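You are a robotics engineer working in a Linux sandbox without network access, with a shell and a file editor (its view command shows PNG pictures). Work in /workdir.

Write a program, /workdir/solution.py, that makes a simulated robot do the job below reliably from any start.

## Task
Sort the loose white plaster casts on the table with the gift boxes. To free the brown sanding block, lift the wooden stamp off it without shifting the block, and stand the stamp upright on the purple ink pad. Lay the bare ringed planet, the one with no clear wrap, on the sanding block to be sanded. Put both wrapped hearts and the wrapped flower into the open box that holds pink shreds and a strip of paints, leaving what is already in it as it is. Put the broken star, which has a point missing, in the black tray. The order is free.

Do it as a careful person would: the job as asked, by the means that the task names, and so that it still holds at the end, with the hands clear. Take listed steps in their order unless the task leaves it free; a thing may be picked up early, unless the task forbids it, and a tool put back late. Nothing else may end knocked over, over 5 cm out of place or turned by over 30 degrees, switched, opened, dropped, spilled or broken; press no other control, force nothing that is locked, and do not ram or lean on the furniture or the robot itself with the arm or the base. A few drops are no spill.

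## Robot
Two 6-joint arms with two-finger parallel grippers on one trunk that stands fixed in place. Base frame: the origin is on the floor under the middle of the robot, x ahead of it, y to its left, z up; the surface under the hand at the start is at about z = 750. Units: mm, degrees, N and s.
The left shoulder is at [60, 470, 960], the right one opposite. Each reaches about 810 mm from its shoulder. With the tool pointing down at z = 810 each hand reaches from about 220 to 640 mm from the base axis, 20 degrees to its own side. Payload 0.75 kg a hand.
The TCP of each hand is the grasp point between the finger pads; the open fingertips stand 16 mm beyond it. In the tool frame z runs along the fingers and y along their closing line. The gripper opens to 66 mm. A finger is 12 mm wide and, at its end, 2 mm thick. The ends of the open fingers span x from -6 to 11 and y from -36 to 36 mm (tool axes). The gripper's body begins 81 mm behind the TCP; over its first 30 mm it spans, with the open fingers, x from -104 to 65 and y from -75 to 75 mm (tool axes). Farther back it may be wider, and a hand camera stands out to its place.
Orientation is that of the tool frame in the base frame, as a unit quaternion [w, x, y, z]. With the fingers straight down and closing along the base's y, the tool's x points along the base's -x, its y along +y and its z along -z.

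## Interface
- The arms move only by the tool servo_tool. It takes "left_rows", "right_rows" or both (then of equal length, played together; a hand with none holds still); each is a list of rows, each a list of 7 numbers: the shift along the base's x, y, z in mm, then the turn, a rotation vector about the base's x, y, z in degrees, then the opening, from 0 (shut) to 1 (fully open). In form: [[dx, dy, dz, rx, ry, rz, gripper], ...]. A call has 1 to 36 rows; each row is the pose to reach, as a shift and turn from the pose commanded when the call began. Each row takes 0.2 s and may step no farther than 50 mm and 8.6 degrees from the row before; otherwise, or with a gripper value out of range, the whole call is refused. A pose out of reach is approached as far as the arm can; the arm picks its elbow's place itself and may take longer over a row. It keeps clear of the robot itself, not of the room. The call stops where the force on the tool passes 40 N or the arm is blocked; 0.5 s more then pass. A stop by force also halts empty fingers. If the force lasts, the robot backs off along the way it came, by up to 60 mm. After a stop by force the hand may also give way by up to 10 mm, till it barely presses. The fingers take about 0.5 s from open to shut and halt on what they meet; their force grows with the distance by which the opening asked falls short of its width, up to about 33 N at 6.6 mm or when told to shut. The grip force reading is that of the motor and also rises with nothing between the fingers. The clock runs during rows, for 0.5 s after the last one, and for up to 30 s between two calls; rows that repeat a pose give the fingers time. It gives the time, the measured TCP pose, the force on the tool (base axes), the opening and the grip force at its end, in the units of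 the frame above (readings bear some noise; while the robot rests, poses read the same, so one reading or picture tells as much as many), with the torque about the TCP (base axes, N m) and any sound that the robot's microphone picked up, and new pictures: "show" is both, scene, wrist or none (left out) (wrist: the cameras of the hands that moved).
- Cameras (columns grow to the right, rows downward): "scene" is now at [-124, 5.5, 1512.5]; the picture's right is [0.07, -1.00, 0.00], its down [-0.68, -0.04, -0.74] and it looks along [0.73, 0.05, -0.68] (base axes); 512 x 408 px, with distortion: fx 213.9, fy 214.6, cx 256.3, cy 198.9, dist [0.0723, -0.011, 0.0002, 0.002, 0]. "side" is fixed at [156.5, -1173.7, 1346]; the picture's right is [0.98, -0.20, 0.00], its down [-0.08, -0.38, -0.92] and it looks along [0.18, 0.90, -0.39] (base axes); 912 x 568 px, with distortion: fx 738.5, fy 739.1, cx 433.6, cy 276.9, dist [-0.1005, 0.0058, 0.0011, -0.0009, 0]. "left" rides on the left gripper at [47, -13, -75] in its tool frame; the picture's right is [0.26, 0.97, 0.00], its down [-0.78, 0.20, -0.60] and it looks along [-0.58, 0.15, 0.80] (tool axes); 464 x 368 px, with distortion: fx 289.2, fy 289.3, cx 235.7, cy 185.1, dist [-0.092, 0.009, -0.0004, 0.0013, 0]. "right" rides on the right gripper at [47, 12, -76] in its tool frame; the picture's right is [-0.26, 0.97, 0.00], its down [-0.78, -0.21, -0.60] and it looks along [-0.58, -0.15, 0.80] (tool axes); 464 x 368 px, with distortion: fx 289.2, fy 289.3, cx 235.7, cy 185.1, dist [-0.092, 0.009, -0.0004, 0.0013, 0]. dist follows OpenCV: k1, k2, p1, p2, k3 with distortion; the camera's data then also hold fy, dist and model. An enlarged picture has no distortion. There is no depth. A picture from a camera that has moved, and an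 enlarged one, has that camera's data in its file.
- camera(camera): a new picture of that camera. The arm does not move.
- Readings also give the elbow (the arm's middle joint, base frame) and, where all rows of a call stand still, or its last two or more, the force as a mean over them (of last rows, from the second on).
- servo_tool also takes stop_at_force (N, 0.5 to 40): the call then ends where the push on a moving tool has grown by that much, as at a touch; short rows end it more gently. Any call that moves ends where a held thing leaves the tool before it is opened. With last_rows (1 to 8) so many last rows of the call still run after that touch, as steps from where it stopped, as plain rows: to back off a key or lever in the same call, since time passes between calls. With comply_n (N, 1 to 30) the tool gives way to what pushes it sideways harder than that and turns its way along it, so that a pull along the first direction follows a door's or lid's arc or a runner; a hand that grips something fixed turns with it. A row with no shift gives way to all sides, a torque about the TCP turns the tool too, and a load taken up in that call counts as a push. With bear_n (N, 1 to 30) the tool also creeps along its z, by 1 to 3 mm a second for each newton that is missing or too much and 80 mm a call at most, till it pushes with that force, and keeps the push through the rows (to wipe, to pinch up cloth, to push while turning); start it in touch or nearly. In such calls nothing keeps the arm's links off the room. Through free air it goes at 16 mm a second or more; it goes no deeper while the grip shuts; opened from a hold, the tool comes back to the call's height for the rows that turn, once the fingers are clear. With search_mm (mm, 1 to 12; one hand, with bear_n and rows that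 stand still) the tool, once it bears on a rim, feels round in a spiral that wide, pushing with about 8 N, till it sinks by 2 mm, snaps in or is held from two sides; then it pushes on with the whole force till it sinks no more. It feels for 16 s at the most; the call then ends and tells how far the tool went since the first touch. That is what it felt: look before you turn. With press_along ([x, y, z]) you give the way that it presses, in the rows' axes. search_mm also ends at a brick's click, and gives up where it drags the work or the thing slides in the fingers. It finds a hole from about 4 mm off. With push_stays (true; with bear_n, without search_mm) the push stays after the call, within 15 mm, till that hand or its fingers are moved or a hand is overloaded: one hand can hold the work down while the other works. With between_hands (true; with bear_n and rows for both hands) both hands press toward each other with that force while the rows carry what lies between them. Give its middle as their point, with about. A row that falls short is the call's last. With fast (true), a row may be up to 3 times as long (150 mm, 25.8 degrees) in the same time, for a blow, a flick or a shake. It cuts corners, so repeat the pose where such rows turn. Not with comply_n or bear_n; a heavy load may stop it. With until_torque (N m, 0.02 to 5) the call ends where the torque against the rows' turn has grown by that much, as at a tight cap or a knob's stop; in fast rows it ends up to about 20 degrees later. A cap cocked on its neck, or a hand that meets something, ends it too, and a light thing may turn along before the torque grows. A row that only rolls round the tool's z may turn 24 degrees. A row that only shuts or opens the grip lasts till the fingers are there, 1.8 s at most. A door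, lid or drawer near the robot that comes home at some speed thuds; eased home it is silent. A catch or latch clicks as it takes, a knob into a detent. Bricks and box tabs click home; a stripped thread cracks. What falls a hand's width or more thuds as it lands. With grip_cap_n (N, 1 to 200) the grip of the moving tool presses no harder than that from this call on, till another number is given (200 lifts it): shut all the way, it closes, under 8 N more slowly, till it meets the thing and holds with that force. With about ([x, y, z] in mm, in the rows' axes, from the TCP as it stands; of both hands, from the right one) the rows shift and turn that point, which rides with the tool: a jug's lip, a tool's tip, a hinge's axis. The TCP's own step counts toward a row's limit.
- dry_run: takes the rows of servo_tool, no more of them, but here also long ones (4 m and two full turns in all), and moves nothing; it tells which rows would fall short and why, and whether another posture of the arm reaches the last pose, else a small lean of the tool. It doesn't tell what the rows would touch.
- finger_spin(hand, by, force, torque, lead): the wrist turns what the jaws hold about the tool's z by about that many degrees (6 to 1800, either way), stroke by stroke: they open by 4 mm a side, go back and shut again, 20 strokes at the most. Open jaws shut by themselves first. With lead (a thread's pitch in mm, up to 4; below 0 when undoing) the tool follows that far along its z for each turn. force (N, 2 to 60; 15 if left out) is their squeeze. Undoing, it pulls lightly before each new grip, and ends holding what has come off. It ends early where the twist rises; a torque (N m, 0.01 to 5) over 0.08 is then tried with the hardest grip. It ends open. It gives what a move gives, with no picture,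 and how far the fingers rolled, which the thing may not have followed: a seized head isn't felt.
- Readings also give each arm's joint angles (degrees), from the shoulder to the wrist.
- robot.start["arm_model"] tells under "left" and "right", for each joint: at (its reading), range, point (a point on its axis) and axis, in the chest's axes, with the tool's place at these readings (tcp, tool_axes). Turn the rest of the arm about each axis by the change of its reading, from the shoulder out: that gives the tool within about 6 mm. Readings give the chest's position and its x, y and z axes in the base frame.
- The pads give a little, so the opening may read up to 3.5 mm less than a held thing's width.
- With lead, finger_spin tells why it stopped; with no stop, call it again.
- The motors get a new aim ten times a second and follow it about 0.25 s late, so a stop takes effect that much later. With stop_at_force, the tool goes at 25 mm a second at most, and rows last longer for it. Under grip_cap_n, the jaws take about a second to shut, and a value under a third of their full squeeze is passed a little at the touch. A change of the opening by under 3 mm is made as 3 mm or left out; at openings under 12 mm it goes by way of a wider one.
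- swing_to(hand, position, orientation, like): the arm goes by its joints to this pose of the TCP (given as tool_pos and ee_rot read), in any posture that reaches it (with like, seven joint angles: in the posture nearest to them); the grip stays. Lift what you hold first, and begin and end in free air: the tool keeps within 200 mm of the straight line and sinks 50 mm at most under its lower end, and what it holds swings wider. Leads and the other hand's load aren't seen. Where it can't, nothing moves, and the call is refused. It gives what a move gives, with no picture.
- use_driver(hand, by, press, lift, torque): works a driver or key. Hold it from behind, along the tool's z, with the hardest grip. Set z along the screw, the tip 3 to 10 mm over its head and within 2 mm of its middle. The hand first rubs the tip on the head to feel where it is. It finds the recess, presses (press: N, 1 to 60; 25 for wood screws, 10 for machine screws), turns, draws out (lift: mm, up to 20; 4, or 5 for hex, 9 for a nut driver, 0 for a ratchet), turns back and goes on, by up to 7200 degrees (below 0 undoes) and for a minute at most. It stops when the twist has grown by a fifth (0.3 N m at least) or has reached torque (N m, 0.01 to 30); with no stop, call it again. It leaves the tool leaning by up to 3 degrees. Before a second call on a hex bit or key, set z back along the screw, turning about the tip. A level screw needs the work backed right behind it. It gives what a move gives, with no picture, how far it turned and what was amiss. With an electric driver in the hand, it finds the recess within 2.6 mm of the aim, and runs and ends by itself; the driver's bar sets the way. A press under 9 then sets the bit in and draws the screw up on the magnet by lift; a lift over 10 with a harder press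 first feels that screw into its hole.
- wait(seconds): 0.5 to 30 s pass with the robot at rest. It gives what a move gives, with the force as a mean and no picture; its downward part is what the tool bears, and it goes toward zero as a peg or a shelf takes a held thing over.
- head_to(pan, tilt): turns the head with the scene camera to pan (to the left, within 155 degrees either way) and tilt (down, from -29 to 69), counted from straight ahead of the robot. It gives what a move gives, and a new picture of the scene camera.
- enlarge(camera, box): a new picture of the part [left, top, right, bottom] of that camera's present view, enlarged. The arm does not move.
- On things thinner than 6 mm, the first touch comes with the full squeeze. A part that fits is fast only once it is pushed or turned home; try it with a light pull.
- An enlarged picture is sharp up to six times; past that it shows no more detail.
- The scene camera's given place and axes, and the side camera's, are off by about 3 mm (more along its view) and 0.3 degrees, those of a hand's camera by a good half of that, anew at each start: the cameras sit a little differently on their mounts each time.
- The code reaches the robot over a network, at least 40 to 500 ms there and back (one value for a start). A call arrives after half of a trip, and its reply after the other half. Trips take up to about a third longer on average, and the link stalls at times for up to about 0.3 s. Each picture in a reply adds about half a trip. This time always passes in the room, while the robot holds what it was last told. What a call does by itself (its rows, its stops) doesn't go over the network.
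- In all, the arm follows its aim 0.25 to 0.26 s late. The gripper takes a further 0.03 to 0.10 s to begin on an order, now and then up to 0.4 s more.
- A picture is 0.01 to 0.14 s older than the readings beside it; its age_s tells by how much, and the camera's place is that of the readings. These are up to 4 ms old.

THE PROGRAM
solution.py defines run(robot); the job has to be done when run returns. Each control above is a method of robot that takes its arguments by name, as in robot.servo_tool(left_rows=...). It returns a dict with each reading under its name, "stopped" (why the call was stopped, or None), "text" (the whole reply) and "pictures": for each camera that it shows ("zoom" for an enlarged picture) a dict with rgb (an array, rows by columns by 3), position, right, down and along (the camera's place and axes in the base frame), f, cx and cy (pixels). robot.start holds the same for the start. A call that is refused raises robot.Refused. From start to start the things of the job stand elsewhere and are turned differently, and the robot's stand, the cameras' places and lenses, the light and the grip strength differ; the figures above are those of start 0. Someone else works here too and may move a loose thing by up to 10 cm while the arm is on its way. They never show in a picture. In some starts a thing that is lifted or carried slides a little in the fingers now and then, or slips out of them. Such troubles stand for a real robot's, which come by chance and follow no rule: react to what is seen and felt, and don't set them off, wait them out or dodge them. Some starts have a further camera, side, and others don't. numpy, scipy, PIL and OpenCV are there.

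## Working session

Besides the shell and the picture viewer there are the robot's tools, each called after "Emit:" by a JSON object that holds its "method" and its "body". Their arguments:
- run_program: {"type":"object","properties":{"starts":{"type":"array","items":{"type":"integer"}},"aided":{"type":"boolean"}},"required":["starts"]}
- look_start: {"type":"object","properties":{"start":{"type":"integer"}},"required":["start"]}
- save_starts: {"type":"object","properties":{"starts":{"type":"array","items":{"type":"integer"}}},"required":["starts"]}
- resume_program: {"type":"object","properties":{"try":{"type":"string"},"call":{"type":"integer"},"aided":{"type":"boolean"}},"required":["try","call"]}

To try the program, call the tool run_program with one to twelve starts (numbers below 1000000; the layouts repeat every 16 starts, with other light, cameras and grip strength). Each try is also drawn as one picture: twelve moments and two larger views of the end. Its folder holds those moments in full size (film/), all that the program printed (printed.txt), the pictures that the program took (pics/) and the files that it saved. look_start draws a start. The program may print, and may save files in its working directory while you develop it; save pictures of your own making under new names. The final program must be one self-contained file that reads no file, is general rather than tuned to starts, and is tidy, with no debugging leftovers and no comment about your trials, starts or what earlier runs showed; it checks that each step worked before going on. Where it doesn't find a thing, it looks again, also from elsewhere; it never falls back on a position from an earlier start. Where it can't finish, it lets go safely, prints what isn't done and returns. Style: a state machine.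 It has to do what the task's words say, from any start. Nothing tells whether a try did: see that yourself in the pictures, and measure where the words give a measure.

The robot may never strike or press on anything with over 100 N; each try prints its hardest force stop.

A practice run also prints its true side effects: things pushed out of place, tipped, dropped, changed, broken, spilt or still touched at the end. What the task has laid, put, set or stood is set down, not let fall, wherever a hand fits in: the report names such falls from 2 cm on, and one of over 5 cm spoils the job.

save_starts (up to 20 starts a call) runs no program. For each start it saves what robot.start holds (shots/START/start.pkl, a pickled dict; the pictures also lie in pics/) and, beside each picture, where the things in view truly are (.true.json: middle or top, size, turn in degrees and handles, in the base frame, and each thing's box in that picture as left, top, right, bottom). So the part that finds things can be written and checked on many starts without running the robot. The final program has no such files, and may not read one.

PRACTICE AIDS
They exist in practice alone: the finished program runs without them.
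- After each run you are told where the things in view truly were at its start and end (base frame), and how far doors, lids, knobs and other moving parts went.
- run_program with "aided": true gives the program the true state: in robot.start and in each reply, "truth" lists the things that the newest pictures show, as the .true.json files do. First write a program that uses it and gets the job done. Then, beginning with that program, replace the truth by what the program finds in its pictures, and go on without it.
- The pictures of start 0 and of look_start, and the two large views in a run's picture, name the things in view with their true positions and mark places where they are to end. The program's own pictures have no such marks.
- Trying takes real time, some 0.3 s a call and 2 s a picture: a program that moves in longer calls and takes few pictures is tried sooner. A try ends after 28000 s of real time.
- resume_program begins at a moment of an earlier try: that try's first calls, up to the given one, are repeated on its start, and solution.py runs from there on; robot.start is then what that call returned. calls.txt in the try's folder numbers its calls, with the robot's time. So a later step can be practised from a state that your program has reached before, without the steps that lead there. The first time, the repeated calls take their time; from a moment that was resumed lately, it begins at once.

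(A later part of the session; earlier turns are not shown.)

```bash
cd /workdir; cat src/d_things.py src/g_plan.py
```

```text
# --------------------------------------------------------------------------
# What the things look like and how they can be held
# --------------------------------------------------------------------------

def ring(radius, count=36):
    """A closed outline; the radius is a number or a function of the angle in radians."""
    angles = np.linspace(0, 2 * np.pi, count, endpoint=False)
    return np.stack([np.cos(angles), np.sin(angles)], axis=1) * np.c_[radius(angles) if callable(radius) else radius]


def oblong(length, width, corner=2.0):
    arc = ring(corner, 16) @ turn_about(2, 11.25)[:2, :2].T
    return arc + np.sign(arc) * [length / 2 - corner, width / 2 - corner]


def mirrored(half):
    return np.array(half + [(-x, y) for x, y in reversed(half) if x], float)


def layers(outline, profile):
    """Level slices through a body, from an outline and its (height, scale) profile."""
    heights, scales = np.transpose(profile)
    levels = np.linspace(heights[0], heights[-1], int(np.ceil((heights[-1] - heights[0]) / 2)) + 1)
    return [np.c_[outline * np.interp(z, heights, scales), np.full(len(outline), z)] for z in levels]


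@dataclass(frozen=True)
class Solid:
    """A box whose upright edges are rounded."""
    pose: Pose
    half: np.ndarray
    rounding: float = 0.0

    @staticmethod
    def upright(frame, x, y, half_x, half_y, rounding, bottom, top):
        return Solid(frame @ Pose.level(x, y, (bottom + top) / 2, 0), np.array([half_x, half_y, (top - bottom) / 2]), rounding)

    def distance(self, points):
        """From the points to the surface; below zero inside."""
        beyond = np.abs(self.pose.to_local(points)) - self.half + [self.rounding, self.rounding, 0]
        x, y, z = np.moveaxis(beyond, -1, 0)
        flat = np.hypot(np.maximum(x, 0), np.maximum(y, 0)) + np.minimum(np.maximum(x, y), 0) - self.rounding
        return np.hypot(np.maximum(flat, 0), np.maximum(z, 0)) + np.minimum(np.maximum(flat, z), 0)

    def outlines(self):
        outline = oblong(*2 * self.half[:2], max(self.rounding, 0.1))
        return [self.pose.to_base(points) for points in layers(outline, [(-self.half[2], 1.0), (self.half[2], 1.0)])]


@dataclass(frozen=True)
class Grip:
    """A way to hold a thing, in its own frame."""
    at: tuple           # the point midway between the two contacts
    across: float       # direction of the closing line
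    width: float
    opening: float
    depth: float = 12.0  # where along the tool's z the pads touch
    cost: float = 0.0

    def hand(self, flip, lean):
        """The hand's pose; a leaning hand is raised so that its fingertips come no lower."""
        axes = hand_axes(self.across - 90 + flip, lean)
        rise = 6 * abs(axes[2, 0]) - (17 - self.depth) * (1 + axes[2, 2])
        return Pose(self.at + max(rise, 0) * UP - axes @ [2.5, 0, self.depth], axes)


@dataclass(frozen=True, eq=False)
class Kind:
    name: str
    colour: str         # the key of its picture in Colours
    slices: list        # the part of it that shows in that colour
    period: float       # the turn after which it looks the same
    core: float         # radius of a disc that its colour about fills
    solids: list        # x, y, half length, half width, rounding, bottom, top
    grips: list = field(default_factory=list)
    forks: list = field(default_factory=list)   # places of the parted fingers from which they can push it along

    @property
    def height(self):
        return max(solid[-1] for solid in self.solids)


WRAPPED = [(1, 1.0), (12, 1.0), (16, 0.86), (19, 0.6)]
HEART = Kind("heart", "plaster",
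             layers(mirrored([(0, -28.5), (6, -23), (19, -10), (27, -1), (30.5, 6), (31, 12), (29, 19), (24, 24.5),
                              (17, 27), (9, 26), (0, 22.5)]), WRAPPED), 360, 20,
             [(15, 11, 17, 17, 17, 0, 20), (-15, 11, 17, 17, 17, 0, 20), (0, -1, 20, 20, 20, 0, 20),
              (0, -20, 8, 8, 8, 0, 18)],
             [Grip((7 * side, 3, 8), 90 - side * (46 + off), 55, 66, cost=abs(off) / 2) for side in (-1, 1) for off in (-7, 0, 7)])
FLOWER = Kind("flower", "plaster", layers(ring(lambda a: 27.4 + 1.7 * np.cos(6 * a), 72), WRAPPED), 60, 20,
              [(0, 0, 29, 29, 29, 0, 20)], [Grip((0, 0, 8), across, 53, 66) for across in (30, 90, 150)])
STAR = Kind("broken star", "plaster",
            layers(np.array([(0, -15.7), (22.3, -26.5), (19.3, -2), (36.5, 15), (28, 17.5), (16.7, 13.5), (6.3, 19),
                             (-3.7, 15), (-14.2, 18.7), (-25.7, 15.5), (-37, 16), (-19.7, -2), (-22.7, -26.5)]),
                   [(2, 1.0), (10, 1.0), (15, 0.84), (18, 0.6)]), 360, 20,
            [(0, -3, 21, 22, 3, 0, 18), (0, 12, 36, 7, 5, 0, 16)],
            [Grip((0, -4, 8), 90, 43, 62)])
PLANET = Kind("planet", "plaster",
              layers(ring(22.7), [(7, 1.0), (13, 1.0), (17, 0.85), (20, 0.6)])
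              + layers(ring(1.0) * [38, 11.5], [(7, 1.0), (11, 1.0), (14, 0.85)]), 180, 20,
              [(0, 0, 23, 23, 23, 0, 20), (0, 0, 38, 8, 8, 0, 14)],
              [Grip((0, 0, 8), across, 46, 62) for across in (90, 76, 104)],
              [Grip((0, side * y, 9), across, 54, 66, cost=17 - y + abs(across) / 3)
               for side in (-1, 1) for y in (13, 15, 17) for across in (-6, 0, 6)])
STAMP = Kind("stamp", "smooth tan",
             layers(oblong(59, 29), [(25, 1.0)])
             + layers(ring(1.0), [(26, 7), (42, 5.5), (52, 10.5), (62, 13.5), (70, 12.5), (78, 9.3)]), 180, 10,
             [(0, 0, 30.5, 15.5, 1, 0, 25), (0, 0, 15, 15, 15, 25, 78)],
             [Grip((0, 0, 65), across, 27, 60, -3) for across in range(0, 180, 15)])
BLOCK = Kind("sanding block", "tan", layers(oblong(109, 62, 3), [(31, 1.0)]), 180, 42, [(0, 0, 55, 31, 3, 0, 31)])
PAD = Kind("ink pad", "purple", layers(oblong(87, 55), [(14, 1.0)]), 180, 34, [(0, 0, 47, 32, 2, 0, 14.5)])
SPONGE = Kind("sponge", "green", layers(oblong(94, 66, 6), [(32, 1.0)]), 180, 44, [(0, 0, 47, 33, 5, 0, 32)])
TRAY = Kind("black tray", "black", layers(oblong(148, 104, 11), [(23, 1.0)]), 180, 55,
            [(0, side * 48, 74, 4, 0, 0, 24) for side in (-1, 1)] + [(side * 70, 0, 4, 52, 0, 0, 24) for side in (-1, 1)])
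BOX = Kind("open box", "paints", layers(oblong(108, 222), [(0, 1.0), (55, 1.0)]), 360, 0,
           [(side * 52, 0, 2, 111, 0, 0, 56) for side in (-1, 1)] + [(0, side * 107, 54, 4, 0, 0, 56) for side in (-1, 1)]
           + [(0, 0, 52, 105, 0, 0, 38), (27, 0, 14, 86, 10, 0, 50)])
CASTS = (HEART, FLOWER, STAR, PLANET)
TRAY_FLOOR = 4.0
PAINT_POTS = {"pink": -71.0, "orange": -42.5, "grass": -14.0, "yellow": 14.5, "blue": 72.0}
PAINT_ROW, PAINT_TOP = 26.5, 50.0


def lid_of(box):
    """The open lid with its side flaps and tuck flap, from the pose of the box."""
    lid = box @ Pose(np.array([54.0, 0.0, 55.0]), turn_about(1, 25.0))
    return ([Solid.upright(lid, 0, 0, 2, 108, 0, 0, 108), Solid.upright(box, 97, 0, 4, 108, 0, 150, 203)]
            + [Solid.upright(lid, -18, side * 112, 18, 5, 0, 12, 100) for side in (-1, 1)]
            + [Solid.upright(box, 76, side * 111, 22, 4, 0, 150, 198) for side in (-1, 1)])


def stacks_behind(box):
    """The stacked gift boxes against which the open box stands."""
    frame = Pose.level(*box.at, 0.0)
    return [Solid.upright(frame, 330, 190, 228, 300, 0, 0, 228), Solid.upright(frame, 330, -230, 225, 125, 0, 0, 172),
            Solid.upright(frame, 200, 422, 122, 58, 0, 168, 228), Solid.upright(frame, 200, 307, 104, 58, 0, 168, 228)]


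def before_table(box):
    """The gap between the robot and the table, at whose edge the open box stands."""
    return Solid.upright(Pose.level(*box.at, 0.0), -170, 0, 100, 1000, 0, 0, 2)


@dataclass(frozen=True, eq=False)
class Thing:
    """A thing where it was seen; its frame lies under its middle."""
    kind: Kind
    pose: Pose
    score: float = 1.0

    def outlines(self):
        return [self.pose.to_base(points) for points in self.kind.slices]

    def solids(self):
        return [Solid.upright(self.pose, *solid) for solid in self.kind.solids]

    def covers(self, point, margin=0.0):
        """Whether the point lies over the thing, that far inside its edge."""
        half = np.abs(np.concatenate(self.kind.slices)[:, :2]).max(axis=0)
        return bool((np.abs(self.pose.to_local(point)[:2]) < half - margin).all())
# --------------------------------------------------------------------------
# Planning grasps and ways that keep the hand clear
# --------------------------------------------------------------------------

BASE = Pose.level(0, 0, 0, 0)
TABLE = Solid.upright(BASE, 700, 0, 520, 900, 0, 0, TABLE_Z)
ROBOT = [Solid.upright(BASE, 0, 0, 180, 700, 0, 0, 835)] + [
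    Solid.upright(BASE, *shoulder[:2], 70, 70, 70, 0, 1020) for shoulder in SHOULDERS.values()]
HAND_BLOCKS = [((-17, -77, -98), (32, 77, -70)), ((45, -25, -88), (68, 25, -62)), ((-105, -23, -143), (-60, 23, -103)),
               ((-60, -25, -140), (25, 25, -120)), ((-30, -25, -215), (30, 25, -140))]
LEANS = range(-40, 41, 4)
BOX_SLOTS = (-63.0, 63.0, 0.0)
BOX_FILL = 40.0
RELEASE = 6.0
PUSH = 32.0
ROOMY = 9.0
AWKWARD = 45.0


def hover(share=1.0):
    """The hand's pose, relative to a grasp, at this share of the way from which its camera sees the thing."""
    return Pose(np.array([8.0, 0.0, -70.0]) * share, np.eye(3))


def hand_points(gap):
    """Points on the fingers and the edges of the hand's parts, in the tool frame, each with a slack."""
    points = list(finger_points(gap).reshape(-1, 3))
    for low, high in HAND_BLOCKS:
        grid = np.array(list(itertools.product(*(np.linspace(a, b, (b - a) // 14 + 2) for a, b in zip(low, high)))))
        points += list(grid[((grid == low) | (grid == high)).sum(axis=1) >= 2])
    return np.c_[points, np.clip(0.04 * (17 - np.array(points)[:, 2]), 0, 4)]


def body_points(kind):
    """Points round a thing, in its own frame."""
    rims = [solid.outlines() for solid in Thing(kind, BASE).solids()]
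    return np.concatenate([outline for rim in rims for outline in (rim[0], rim[len(rim) // 2])])


def clearances(poses, points, solids):
    """For each hand pose, how far the points stay from the solids, less their slack."""
    at, axes = np.array([pose.at for pose in poses]), np.array([pose.axes for pose in poses])
    placed = points[:, :3] @ np.swapaxes(axes, 1, 2) + at[:, None]
    slack, least = points[:, 3], np.full(len(poses), 60.0)
    for solid in solids:
        near = solid.distance(at - 100 * axes[..., 2]) < 190
        if near.any():
            least[near] = np.minimum(least[near], (solid.distance(placed[near]) - slack).min(axis=1))
    return least


def sunk(solids, z):
    """The solids, with those that reach no higher than a floor at z moved out of the fingertips' way."""
    return [replace(solid, pose=solid.pose.shifted(-14 * UP)) if solid.pose.at[2] + solid.half[2] < z + 2 else solid
            for solid in solids]


def joint_path(side, corners, mm):
    """Joint readings along straight lines in joint space, in steps that move the hand little."""
    path = []
    for start, end in zip(corners, corners[1:]):
        _, _, at, axes = chain(side, np.linspace(start, end, 21))
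        length = np.linalg.norm(np.diff(at, axis=0), axis=1).max() * 20
        turn = np.linalg.norm(to_vector(axes[1:] @ np.swapaxes(axes[:-1], 1, 2)), axis=1).max() * 20
        path += list(np.linspace(start, end, int(max(length / mm, turn / 5.5, np.abs(end - start).max() / JOINT_STEP)) + 2)[1:])


def route_or_none(arm, goal, scene, margin=18.0):
    """A joint path through free air to a pose: straight, or by ways that rise and draw back at the ends."""
    solids, points = scene.solids() + ROBOT + [TABLE], hand_points(arm.opening)
    end, best = arm.joints_for([goal])[0], (-np.inf, None)
    needed = min(margin, clearances([arm.pose, goal], points, solids).min() - 1.5)
    lifts = [np.array([-back, 0, up]) for up, back in ((0, 0), (50, 0), (50, 40), (110, 0), (110, 45), (180, 20), (180, 70))]
    for first, last in sorted(itertools.product(lifts, lifts), key=lambda pair: np.abs(pair).sum()):
        between = arm.joints_for([arm.pose.shifted(first), goal.shifted(last)])
        corners = [arm.joints, *between[[first.any(), last.any()]], end]
        if np.isfinite(corners).all():
            room = clearances([arm.calibration.hand(q) for q in joint_path(arm.side, corners, 15)], points, solids).min()
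            best = max(best, (room, corners), key=lambda option: option[0])
            if room >= needed:
                break
    return joint_path(arm.side, best[1], 34) if best[0] >= min(needed, 4) else None


def route(arm, goal, scene):
    path = route_or_none(arm, goal, scene)
    if path is None:
        raise Trouble(f"no free way for the {arm.side} arm")
    return path


@dataclass(frozen=True)
class Goal:
    """A pose in which a thing may be set down, and how much it is disliked."""
    pose: Pose
    cost: float = 0.0
    slot: float = None


@dataclass(frozen=True)
class Move:
    """One arm takes one thing and sets it down elsewhere."""
    arm: Arm
    thing: Thing
    grip: Grip
    hold: Pose          # of the hand, in the thing's frame
    cost: float
    room: float
    goal: Goal = None
    target: Thing = None
    way: list = None    # poses of the thing between lifting and lowering; None for a push

    @property
    def grasp(self):
        return self.thing.pose @ self.hold


def discomfort(joints):
    """A cost for postures near a straight wrist or a stretched elbow; infinite beyond reach."""
    cost = 0.012 * np.maximum(35 - joints[:, 4], 0) ** 2 + 0.15 * np.maximum(40 - joints[:, 2], 0)
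    return np.nan_to_num(cost, nan=np.inf)


def tightness(room):
    return np.maximum(ROOMY - room, 0) + np.maximum(4 - room, 0) * 2


def best_apart(costs, gap):
    """The indices of a row of costs, best first, without those within the gap of a better one."""
    kept = []
    for index in np.argsort(costs):
        if all(abs(index - other) > gap for other in kept):
            kept.append(index)
    return kept


def grasps(arms, thing, grips, scene):
    """The ways to take the thing, best first."""
    solids, moves = sunk(scene.solids(without=thing) + ROBOT, thing.pose.at[2]), []
    options = list(itertools.product((0, 180), LEANS))
    for grip in grips:
        holds = [grip.hand(*option) for option in options]
        stages = [[thing.pose @ hold @ hover(share) for hold in holds] for share in (0, 0.3, 0.6, 1)]
        rooms = np.min([clearances(poses, hand_points(grip.opening), solids) for poses in stages], axis=0)
        for arm in arms:
            start, above = arm.joints_for(stages[0]), arm.joints_for(stages[-1])
            costs = (np.maximum(discomfort(start), discomfort(above)) + tightness(rooms) + grip.cost
                     + [0.004 * lean ** 2 for _, lean in options] + 0.004 * abs(thing.pose.at[1] - SHOULDERS[arm.side][1]))
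            smooth = np.abs(start - above).max(axis=1) < 70
            costs = np.where(smooth & (rooms > -1), costs, np.inf)
            moves += [Move(arm, thing, grip, holds[index], costs[index], rooms[index])
                      for index in best_apart(costs, 2) if np.isfinite(costs[index])]
    return sorted(moves, key=lambda move: move.cost)


def loaded_points(move, opening, slack=0.0):
    body = move.hold.to_local(body_points(move.thing.kind))
    return np.r_[hand_points(opening), np.c_[body, np.full(len(body), slack)]]


def carry_ways(start, goal):
    """Level ways for a thing, lowest and straightest first: (cost, its poses from lifted to above the goal)."""
    ways = []
    for rise, back, turns_first in itertools.product((16, 24, 34, 48, 70, 100), (0, 12, 24, 40), (False, True)):
        level = max(start.at[2], goal.at[2]) + rise
        way = [end.shifted([-x, 0, level - end.at[2]]) for end, x in ((start, 0), (start, back), (goal, back), (goal, 0))]
        if turns_first:
            way[1] = Pose(way[1].at, goal.axes)
        ways.append((0.12 * rise + 0.16 * back + 0.3 * turns_first, way))
    return sorted(ways, key=lambda option: option[0])


def carry_way(move, start, goal, scene):
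    """The best way on which the hand and the held thing stay clear: (cost, poses of the thing)."""
    solids, points = scene.solids(without=move.thing) + ROBOT + [TABLE], loaded_points(move, move.grip.width)
    at_ends = clearances([start @ move.hold, goal @ move.hold], points, sunk(solids, max(start.at[2], goal.at[2]))).min()
    best = (np.inf, None)
    for cost, way in carry_ways(start, goal):
        if cost > best[0]:
            break
        hands = [pose @ move.hold for a, b in zip(way, way[1:]) for pose in [a, *a.line_to(b, 12, 6)]]
        joints = move.arm.joints_for([pose @ move.hold for pose in start.line_to(way[0])] + hands
                                     + [pose @ move.hold for pose in way[-1].line_to(goal)])
        if np.abs(np.diff(joints, axis=0)).max() < 35:
            room = clearances(hands, points, solids).min()
            if room > min(at_ends - 2, 1):
                best = min(best, (cost + tightness(room) + discomfort(joints).max(), way), key=lambda option: option[0])
    return best


def with_goal(move, goals, scene):
    """The move with the best of the goals that it can reach, or None."""
    start = move.thing.pose
    solids = sunk(scene.solids(without=move.thing) + ROBOT, min(goal.pose.at[2] for goal in goals))
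    joints = move.arm.joints_for([goal.pose @ move.hold for goal in goals])
    swings = np.abs(joints - move.arm.joints_for([move.grasp])).max(axis=1)
    costs = discomfort(joints) + 0.01 * swings + [goal.cost + 0.015 * abs(wrap(goal.pose.yaw - start.yaw)) for goal in goals]
    goals, costs = [goal for goal, swing in zip(goals, swings) if swing < 170], costs[swings < 170]
    if not goals:
        return None
    points, hands = loaded_points(move, move.grip.width + RELEASE, slack=-6.0), [goal.pose @ move.hold for goal in goals]
    rooms = np.min([clearances([hand.shifted(UP * rise) for hand in hands], points, solids) for rise in (0, 12)], axis=0)
    costs += tightness(rooms)
    for index in [index for index in np.argsort(costs) if rooms[index] > -2][:3]:
        cost, way = carry_way(move, start, goals[index].pose, scene)
        if way:
            return replace(move, cost=move.cost + costs[index] + cost, goal=goals[index], way=way)
    return None


def goals_at(target, thing, free_slots):
    """Where the thing may be set down on or in its target."""
    yaws = thing.pose.yaw + np.arange(-150, 151, 10)
    if target.kind is BOX:
        slots = [slot for slot in free_slots if slot] or free_slots or BOX_SLOTS
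        side = target.pose.to_local(thing.pose.at)[1]
        return [Goal(Pose.level(*target.pose.to_base([x, slot + y, BOX_FILL]), yaw),
                     0.1 * abs(x + 15) + 0.3 * abs(y) + 0.02 * abs(slot - side), slot)
                for slot in slots for x in (-15, -10) for y in (-3, 0, 3) for yaw in yaws]
    z = TABLE_Z + (TRAY_FLOOR if target.kind is TRAY else target.kind.height)
    half, goals = np.abs(target.kind.slices[0][:, :2]).max(axis=0), []
    for yaw in yaws:
        pose = Pose.level(*target.pose.at[:2], z, yaw)
        reach = np.abs(target.pose.to_local(pose.to_base(body_points(thing.kind)))[:, :2]).max(axis=0)
        goals.append(Goal(pose, (0.2 if thing.kind is PLANET else 0.7) * np.maximum(reach + 8 - half, 0).max()))
    return goals


def plan_move(arms, thing, goals, scene):
    """The best way to bring the thing to one of the goals, or None."""
    moves, best = grasps(arms, thing, thing.kind.grips, scene), None
    for count, move in enumerate(moves[:40]):
        if best and (move.cost > min(moves[0].cost + 10, best.cost) or count > 14):
            break
        whole = with_goal(move, goals, scene)
        if whole and (best is None or whole.cost < best.cost):
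            best = whole
    return best


def ease_at(arms, thing, pose, scene):
    """The cost of the best grasp if the thing lay in that pose."""
    moved = replace(thing, pose=pose)
    return min((move.cost for move in grasps(arms, moved, thing.kind.grips, scene.replaced(thing, moved))), default=np.inf)


def plan_push(arms, thing, scene):
    """A short push with the parted fingers that frees a thing from its neighbour, or None."""
    solids = sunk(scene.solids(without=thing) + ROBOT, thing.pose.at[2])
    for move in grasps(arms, thing, thing.kind.forks, scene):
        end = thing.pose.shifted(-PUSH * unit(thing.pose.axes @ [*move.grip.at[:2], 0]))
        hands = [pose @ move.hold for pose in thing.pose.line_to(end, 6)]
        rooms = clearances(hands, loaded_points(move, move.grip.width), solids)
        if rooms.min() > -1 and rooms[-1] > 4 and np.isfinite(move.arm.joints_for(hands)).all():
            return replace(move, goal=Goal(end))
    return None


def plan_shift(arms, thing, scene):
    """A short carry to a spot on the table from which the thing is easier to take, or None."""
    x, y, _ = scene.one(BOX).pose.at
    solids, goals = scene.solids(without=thing), []
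    for by, turn in itertools.product((-90, -45, 0, 45, 90), (-60, -30, 0, 30, 60)):
        pose = Pose.level(x + 15, np.clip(thing.pose.at[1] + by, y - 680, y + 300), TABLE_Z, thing.pose.yaw + turn)
        if min(solid.distance(pose.at + 10 * UP) for solid in solids) > 55:
            goals.append(Goal(pose, 2 * ease_at(arms, thing, pose, scene) + 0.02 * abs(by)))
    goals = [goal for goal in goals if goal.cost < 30]
    return plan_move(arms, thing, goals, scene) if goals else None


def plan_errand(arms, thing, target, scene, free_slots, may_prepare):
    """Moves toward the target, best first: the whole way if that is easy, else one that makes room."""
    direct = plan_move(arms, thing, goals_at(target, thing, free_slots), scene)
    moves = [replace(direct, target=target)] if direct else []
    if moves and direct.room >= 3 and direct.cost < AWKWARD:
        yield moves.pop()
    if may_prepare:
        prepared = plan_push(arms, thing, scene) or plan_shift(arms, thing, scene)
        moves += [replace(prepared, cost=prepared.cost + 12)] if prepared else []
    yield from sorted(moves, key=lambda move: move.cost)


def release_opening(move, scene):
    """The widest opening for which there is room at the goal."""
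    solids = sunk(scene.solids(without=move.thing), move.goal.pose.at[2])
    return max(np.linspace(move.grip.width + RELEASE, move.grip.opening, 4),
               key=lambda gap: (min(clearances([move.goal.pose @ move.hold], hand_points(gap), solids)[0], 5), gap))
```

```bash
cd /workdir; cat src/h_job.py src/z_debug.py
```

```text
# --------------------------------------------------------------------------
# The job
# --------------------------------------------------------------------------

ERRANDS = ((STAMP, PAD), (STAR, TRAY), (PLANET, BLOCK), (FLOWER, BOX), (HEART, BOX))
WANTED = {HEART: 2, FLOWER: 1, STAR: 1, PLANET: 1, STAMP: 1, BLOCK: 1, PAD: 1, TRAY: 1}
PARKED = {side: Pose(np.array([290.0, y, 1080.0]), hand_axes(0)) for side, y in (("left", 520.0), ("right", -520.0))}
MOST_TROUBLES = 14
MOST_SEARCHES = 3
PRESS = 2.0
SEEN = 0.4


def is_placed(thing, target):
    return target.kind is not BOX and thing.pose.at[2] > TABLE_Z and target.covers(thing.pose.at, 12)


def is_near(thing, other, mm, degrees):
    return (thing.kind is other.kind and np.linalg.norm(thing.pose.at - other.pose.at) < mm
            and abs(wrap(thing.pose.yaw - other.pose.yaw, thing.kind.period)) < degrees)


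class Job:
    """A state machine: each state is a method that returns the next one."""

    def __init__(self, robot):
        self.robot = robot
        self.arms = [Arm(robot, side) for side in SHOULDERS]
        self.scene = self.table = self.move = None
        self.held_gap = None    # the fingers' gap round the thing in the hand
        self.doubted = []       # things that a hand's camera failed to confirm
        self.phantoms = []      # doubted things in whose place the fingers found nothing
        self.fallen = None      # the slot over which a cast slipped out, and its kind
        self.boxed = {}         # what has been put into each slot of the box
        self.prepared = []      # the kinds that were moved only to make room
        self.troubles = self.searches = 0

    def run(self):
        state = self.begin
        while state:
            debug_state(state)  # DEBUG
            try:
                state = state()
            except (Trouble, self.robot.Refused, ValueError, cv2.error) as trouble:
                debug_trouble(trouble)  # DEBUG
                print(f"Trouble in '{state.__name__}': {trouble}")
                self.troubles += 1
                state = self.recover if self.troubles < MOST_TROUBLES + 4 else self.finish

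    # ---- What is known ----

    def wanted(self):
        """How many things of each kind there should be outside the box."""
        return {kind: count - list(self.boxed.values()).count(kind) for kind, count in WANTED.items()}

    def missing(self):
        return [kind for kind, count in self.wanted().items() if len(self.scene.all(kind)) < count]

    def read(self, view):
        return read_scene(Chart.of(view, *WORK_AREA, TABLE_Z + 10), self.scene, self.wanted(), self.phantoms)

    def errands(self):
        """The things that aren't where they belong, each with its target; the highest first."""
        targets = ((kind, self.scene.one(target)) for kind, target in ERRANDS)
        return sorted(((thing, target) for kind, target in targets if target for thing in self.scene.all(kind)
                       if not is_placed(thing, target)), key=lambda errand: -errand[0].pose.at[2])

    def free_slots(self):
        return [slot for slot in BOX_SLOTS if slot not in self.boxed]

    def is_doubted(self, thing):
        return any(is_near(thing, other, 4, 10) for other in self.doubted)

    def holds(self):
        return self.held_gap is not None and self.move.arm.gap > 0.6 * self.held_gap

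    def confirm(self, thing, hidden_by):
        """The thing as the moving hand's camera finds it. If it seems moved, the head must look again first."""
        view, z = self.move.arm.look(self.table), thing.kind.slices[len(thing.kind.slices) // 2][0, 2]
        finder = Finder(Chart.of(view, thing.pose.at[:2] - 130, thing.pose.at[:2] + 130, thing.pose.at[2] + z))
        finder.hide(hidden_by)
        found = finder.refit_box(thing) if thing.kind is BOX else finder.fit(thing, 14, 16)
        debug_look(self, finder, thing, found)  # DEBUG
        if not (found.score >= SEEN and is_near(found, thing, 9, 12) or self.is_doubted(thing)):
            self.doubted.append(thing)
            raise Trouble(f"the {thing.kind.name} isn't where it was")
        return found if found.score >= SEEN else thing

    def park(self, arm):
        if np.linalg.norm(arm.pose.at - PARKED[arm.side].at) > 40:
            arm.run(route(arm, PARKED[arm.side], self.scene))

    # ---- States: getting to know the table ----

    def begin(self):
        for arm in self.arms:
            x, y, _ = 0.15 * SHOULDERS[arm.side] + 0.85 * arm.pose.at
            above = Pose(np.array([x, y, PARKED[arm.side].at[2]]), hand_axes(0))
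            corners = arm.joints_for([above, PARKED[arm.side]])
            arm.run(joint_path(arm.side, [arm.joints, *corners[np.isfinite(corners[:, 0])]], 28))
        self.robot.head_to(pan=0, tilt=HEAD_TILT)
        return self.survey

    def survey(self):
        areas = [WORK_AREA]
        if self.scene:
            middle = self.scene.one(BOX).pose.at[:2]
            areas.insert(0, (middle + [-70, -790], middle + [260, 440]))
        for area in areas:
            view = survey(self.robot, *area)
            scene = self.read(view)
            if scene is None:
                raise Trouble("the open box isn't in sight")
            self.scene, self.table = scene, TableMap(view, scene)
            debug_scene(self, view)  # DEBUG
            if not self.missing():
                break
        if self.fallen and self.fallen[1] in self.missing():
            self.boxed.update([self.fallen])
        self.fallen = None
        return self.choose if self.searches or any(arm.calibration.pictures for arm in self.arms) else self.calibrate

    def calibrate(self):
        x, y, _ = self.scene.one(BOX).pose.at
        for arm, across, outward in zip(self.arms, (y + 240, y - 520), (1, -1)):
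            for yaw, lean, ahead, z in ((0, -5, 4, 940), (-50, 10, -21, 900), (70, 5, -12, 890)):
                pose = Pose(np.array([max(x + ahead, 290), across, z]), hand_axes(yaw * outward, lean))
                arm.run(route(arm, pose, self.scene))
                arm.look(self.table)
            debug_cal(arm)  # DEBUG
            self.park(arm)
        return self.choose

    def search(self):
        """Looks along the table with the hands' cameras for what the head camera doesn't show."""
        self.searches += 1
        x, y, _ = self.scene.one(BOX).pose.at
        for arm, stops in zip(self.arms, ((y + 330, y + 180), (y - 650, y - 500, y - 350, y - 200))):
            for across in stops:
                pose = Pose(np.array([max(x - 20, 280), across, 990.0]), hand_axes(0, -18))
                if self.missing() and np.isfinite(arm.joints_for([pose])).all():
                    arm.run(route(arm, pose, self.scene))
                    seen = self.read(arm.look(self.table))
                    self.scene.things += [thing for thing in seen.things if thing.kind in self.missing() and all(
                        np.linalg.norm(thing.pose.at - other.pose.at) > 25 for other in self.scene.things)]
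                    debug_scene(self, None)  # DEBUG
            self.park(arm)
        return self.choose

    def choose(self):
        if self.troubles >= MOST_TROUBLES:
            return self.finish
        stamp = self.scene.one(STAMP)
        for thing, target in self.errands():
            if target.kind is BLOCK and (stamp is None or target.covers(stamp.pose.at)):
                continue
            may_prepare = thing.kind in CASTS and self.prepared.count(thing.kind) < 3
            for move in plan_errand(self.arms, thing, target, self.scene, self.free_slots(), may_prepare):
                if route_or_none(move.arm, move.grasp @ hover(), self.scene) is not None:
                    self.move = move
                    debug_move(self)  # DEBUG
                    return self.approach
        return self.search if self.missing() and self.searches < MOST_SEARCHES else self.finish

    # ---- States: moving one thing ----

    def approach(self):
        arm = self.move.arm
        arm.set_fingers(self.move.grip.opening)
        arm.run(route(arm, self.move.grasp @ hover(), self.scene))
        return self.aim

    def aim(self):
        thing = self.move.thing
        found = self.confirm(thing, self.scene.screens(thing.pose.at[2]))
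        self.scene, self.move = self.scene.replaced(thing, found), replace(self.move, thing=found)
        return self.descend

    def descend(self):
        move, arm = self.move, self.move.arm
        arm.run(arm.line(move.grasp @ hover(0.4)))
        arm.run(arm.line(move.grasp, mm=5), free=False)
        debug_at(arm, move.grasp, "down")  # DEBUG
        short = (arm.pose.at - move.grasp.at)[2]
        if short > 6:
            raise Trouble(f"the fingers didn't get down round the {move.thing.kind.name}")
        if short > 1 and arm.force[2] > 11:
            self.move = replace(move, hold=move.hold.shifted(UP * (short + 0.5)))
            arm.run(arm.line(self.move.grasp), free=False)
            debug_at(arm, move.grasp, "eased")  # DEBUG
        if move.target is None:
            self.prepared.append(move.thing.kind)
        return self.grip if move.way else self.push

    def push(self):
        move, arm = self.move, self.move.arm
        arm.set_fingers(move.grip.width)
        arm.run(arm.line(move.goal.pose @ move.hold, mm=4), free=False)
        debug_at(arm, move.goal.pose @ move.hold, "pushed")  # DEBUG
        return self.release

    def grip(self):
        move, arm = self.move, self.move.arm
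        arm.set_fingers(0)
        debug_at(arm, move.grasp, "shut")  # DEBUG
        if arm.gap < 3 and self.is_doubted(move.thing):
            self.phantoms.append(move.thing)
        if not 0.75 * move.grip.width < arm.gap < move.grip.width + 6:
            raise Trouble(f"the fingers missed the {move.thing.kind.name}")
        self.held_gap = arm.gap
        return self.carry

    def carry(self):
        move, arm = self.move, self.move.arm
        now = arm.pose @ move.hold.inverse()
        lifted = now.shifted(UP * (move.way[0].at[2] - now.at[2]))
        arm.run(arm.line(*[pose @ move.hold for pose in [lifted, *move.way[1:]]], mm=12), free=False)
        debug_at(arm, move.way[-1] @ move.hold, "carried")  # DEBUG
        if not self.holds():
            raise Trouble(f"the {move.thing.kind.name} has slipped")
        return self.check_target if move.target else self.set_down

    def check_target(self):
        move = self.move
        found = self.confirm(move.target, [replace(move.thing, pose=move.arm.pose @ move.hold.inverse())])
        self.move = replace(move, goal=replace(move.goal, pose=move.goal.pose.shifted(found.pose.at - move.target.pose.at)))
        return self.set_down

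    def set_down(self):
        move, arm = self.move, self.move.arm
        end = move.goal.pose.shifted(-UP * PRESS) @ move.hold
        arm.run(arm.line(end.shifted(UP * (arm.pose.at - end.at)[2]), end, mm=5), free=False)
        debug_at(arm, end, "set", "wrist")  # DEBUG
        if move.target and (arm.pose.at - end.at)[2] > 11:
            raise Trouble(f"the {move.thing.kind.name} doesn't get down to its place")
        return self.release

    def release(self):
        move, arm = self.move, self.move.arm
        arm.set_fingers(release_opening(move, self.scene))
        self.held_gap = None
        if move.goal.slot is not None:
            self.boxed[move.goal.slot] = move.thing.kind
        self.scene = self.scene.replaced(move.thing, replace(move.thing, pose=move.goal.pose))
        return self.withdraw

    def withdraw(self):
        arm, self.move = self.move.arm, None
        if arm.pose.at[2] < TABLE_Z + 150:
            raised = arm.pose.shifted(14 * UP)
            arm.run(arm.line(raised, raised @ Pose(np.array([0.0, 0.0, -36.0]), np.eye(3))))
        return self.clear

    def clear(self):
        for arm in self.arms:
            self.park(arm)
        return self.survey

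    # ---- States: when something has gone wrong, and the end ----

    def recover(self):
        """Ends the move under way without letting anything fall."""
        move = self.move
        if self.scene is None:
            return self.begin
        if move is None:
            return self.clear
        now = move.arm.pose @ move.hold.inverse()
        if self.holds():
            if move.target is None:
                return self.let_go
            way = carry_way(move, now, move.thing.pose, self.scene)[1] or move.way[::-1]
            self.move = replace(move, target=None, goal=Goal(move.thing.pose), way=way)
            return self.carry
        box = self.scene.one(BOX)
        if self.held_gap and move.goal.slot is not None and box.covers(now.at, -40):
            self.fallen = min(self.free_slots(), key=lambda slot: abs(slot - box.pose.to_local(now.at)[1])), move.thing.kind
        elif move.arm.opening < move.grip.opening:
            move.arm.set_fingers(move.grip.opening)
        self.held_gap = None
        return self.withdraw

    def let_go(self):
        """Lowers the held thing where it is, until it rests."""
        move, arm = self.move, self.move.arm
        now = arm.pose @ move.hold.inverse()
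        self.move = replace(move, goal=Goal(now.shifted(UP * (self.scene.floor(now.at) - now.at[2]))))
        with contextlib.suppress(Trouble):
            arm.run(arm.line(self.move.goal.pose @ move.hold, mm=3), free=False)
        return self.release

    def finish(self):
        if self.scene is None:
            print("Not done: the open box wasn't found, so nothing was moved.")
            return None
        for kind in self.missing():
            print(f"Not done: a {kind.name} wasn't found.")
        for thing, target in self.errands():
            print(f"Not done: the {thing.kind.name} isn't at the {target.kind.name}.")
        print("finish: boxed", {slot: kind.name for slot, kind in self.boxed.items()}, "troubles", self.troubles)  # DEBUG
        return None


def run(robot):
    robot = Logged(robot)  # DEBUG
    Job(robot).run()
np.set_printoptions(precision=1, suppress=True, linewidth=200)
COUNT = itertools.count()
CALLS = [0, 0.0]


def note(*words):
    with open("debug.txt", "a") as file:
        print(*words, file=file)


def debug_state(state):
    if state.__name__ in ("choose", "recover", "search", "carry", "finish"):
        note("[%s call %d t %.0f]" % (state.__name__, *CALLS))


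def debug_trouble(trouble):
    import traceback
    note("TROUBLE", trouble, "call", CALLS[0], "" if isinstance(trouble, Trouble) else traceback.format_exc())


def debug_draw(chart, things, name, scale=1):
    image = np.ascontiguousarray(np.clip(chart.rgb, 0, 255).astype(np.uint8)[..., ::-1])
    image = cv2.resize(image, None, fx=scale, fy=scale, interpolation=cv2.INTER_CUBIC)
    for thing in things:
        mask = silhouette(chart, thing.outlines(), image.shape[:2], -0.5 + 0.5 / scale, scale)
        cv2.drawContours(image, cv2.findContours(mask, cv2.RETR_EXTERNAL, cv2.CHAIN_APPROX_NONE)[0], -1, (0, 255, 0), 1)
    cv2.imwrite(f"d{next(COUNT):02d}_{name}.jpg", image[::-1, ::-1])


def debug_scene(job, view):
    import pickle
    note("scene:", "; ".join("%s %.0f %.0f %.0f y%.0f s%.2f" % (t.kind.name.split()[-1], *t.pose.at, t.pose.yaw, t.score) for t in job.scene.things))
    if view is not None:
        pickle.dump((view.rgb.astype(np.float16), view.pose.at, view.pose.axes, view.focal, view.centre), open(f"survey{next(COUNT):02d}.pkl", "wb"))
        debug_draw(Chart.of(view, *WORK_AREA, TABLE_Z + 10), job.scene.things, "scene")


def debug_cal(arm):
    note("  cal", arm.side, arm.calibration.pictures, arm.calibration.state[:9])


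def debug_move(job):
    m = job.move
    g = m.grasp; z = g.axes[:, 2]; yaw = np.degrees(np.arctan2(-g.axes[0, 1], g.axes[1, 1])); q = m.arm.joints_for([g])[0]
    lean = np.degrees(np.arcsin(z @ [np.cos(np.radians(yaw)), np.sin(np.radians(yaw)), 0]))
    w = 'PUSH' if not m.way else 'up%d bk%d' % (m.way[0].at[2] - max(m.goal.pose.at[2], m.thing.pose.at[2]), m.way[0].at[0] - m.way[1].at[0])
    note('MOVE %s%s: %s y%d l%d q5=%d room%.0f turn%d %s slot %s cost%.0f to %s' % ("" if m.target else "PRE ", m.thing.kind.name, m.arm.side, round(yaw), round(lean), q[4], m.room, round(wrap(m.goal.pose.yaw - m.thing.pose.yaw)), w, m.goal.slot, m.cost, m.goal.pose.at))


def debug_look(job, finder, thing, found):
    arm = job.move.arm
    note("  look", thing.kind.name, "shift", (found.pose.at - thing.pose.at)[:2], "turn %.0f score %.2f" % (wrap(found.pose.yaw - thing.pose.yaw), found.score), "pics", arm.calibration.pictures, "gain", np.round(arm.calibration.gain * 100).astype(int), "call", CALLS[0])
    debug_draw(finder.chart, [found], "look", 2)


def debug_at(arm, pose, what, show=None):
    note("  %s miss" % what, pose.step_to(arm.pose), "gap %.1f" % arm.gap)
    if show:
        arm.robot.camera(camera=arm.side)


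class Logged:
    def __init__(self, robot):
        self.robot, self.start, self.Refused = robot, robot.start, robot.Refused

    def __getattr__(self, name):
        def call(**options):
            import pickle
            reply = getattr(self.robot, name)(**options)
            CALLS[:] = CALLS[0] + 1, reply.get("time_s", CALLS[1])
            if reply.get("stopped") or "short" in reply["text"] or "sound" in reply["text"] or "heard" in reply["text"]:
                note("  !! call", CALLS[0], " | ".join(line for line in reply["text"].split("\n") if not line.startswith(("left_", "right_", "chest", "head")))[:300], reply.get("stopped"))
            with open("log.pkl", "ab") as file:
                pickle.dump((CALLS[0], name, options, {k: v for k, v in reply.items() if k != "pictures"}), file)
            return reply
        return call
```

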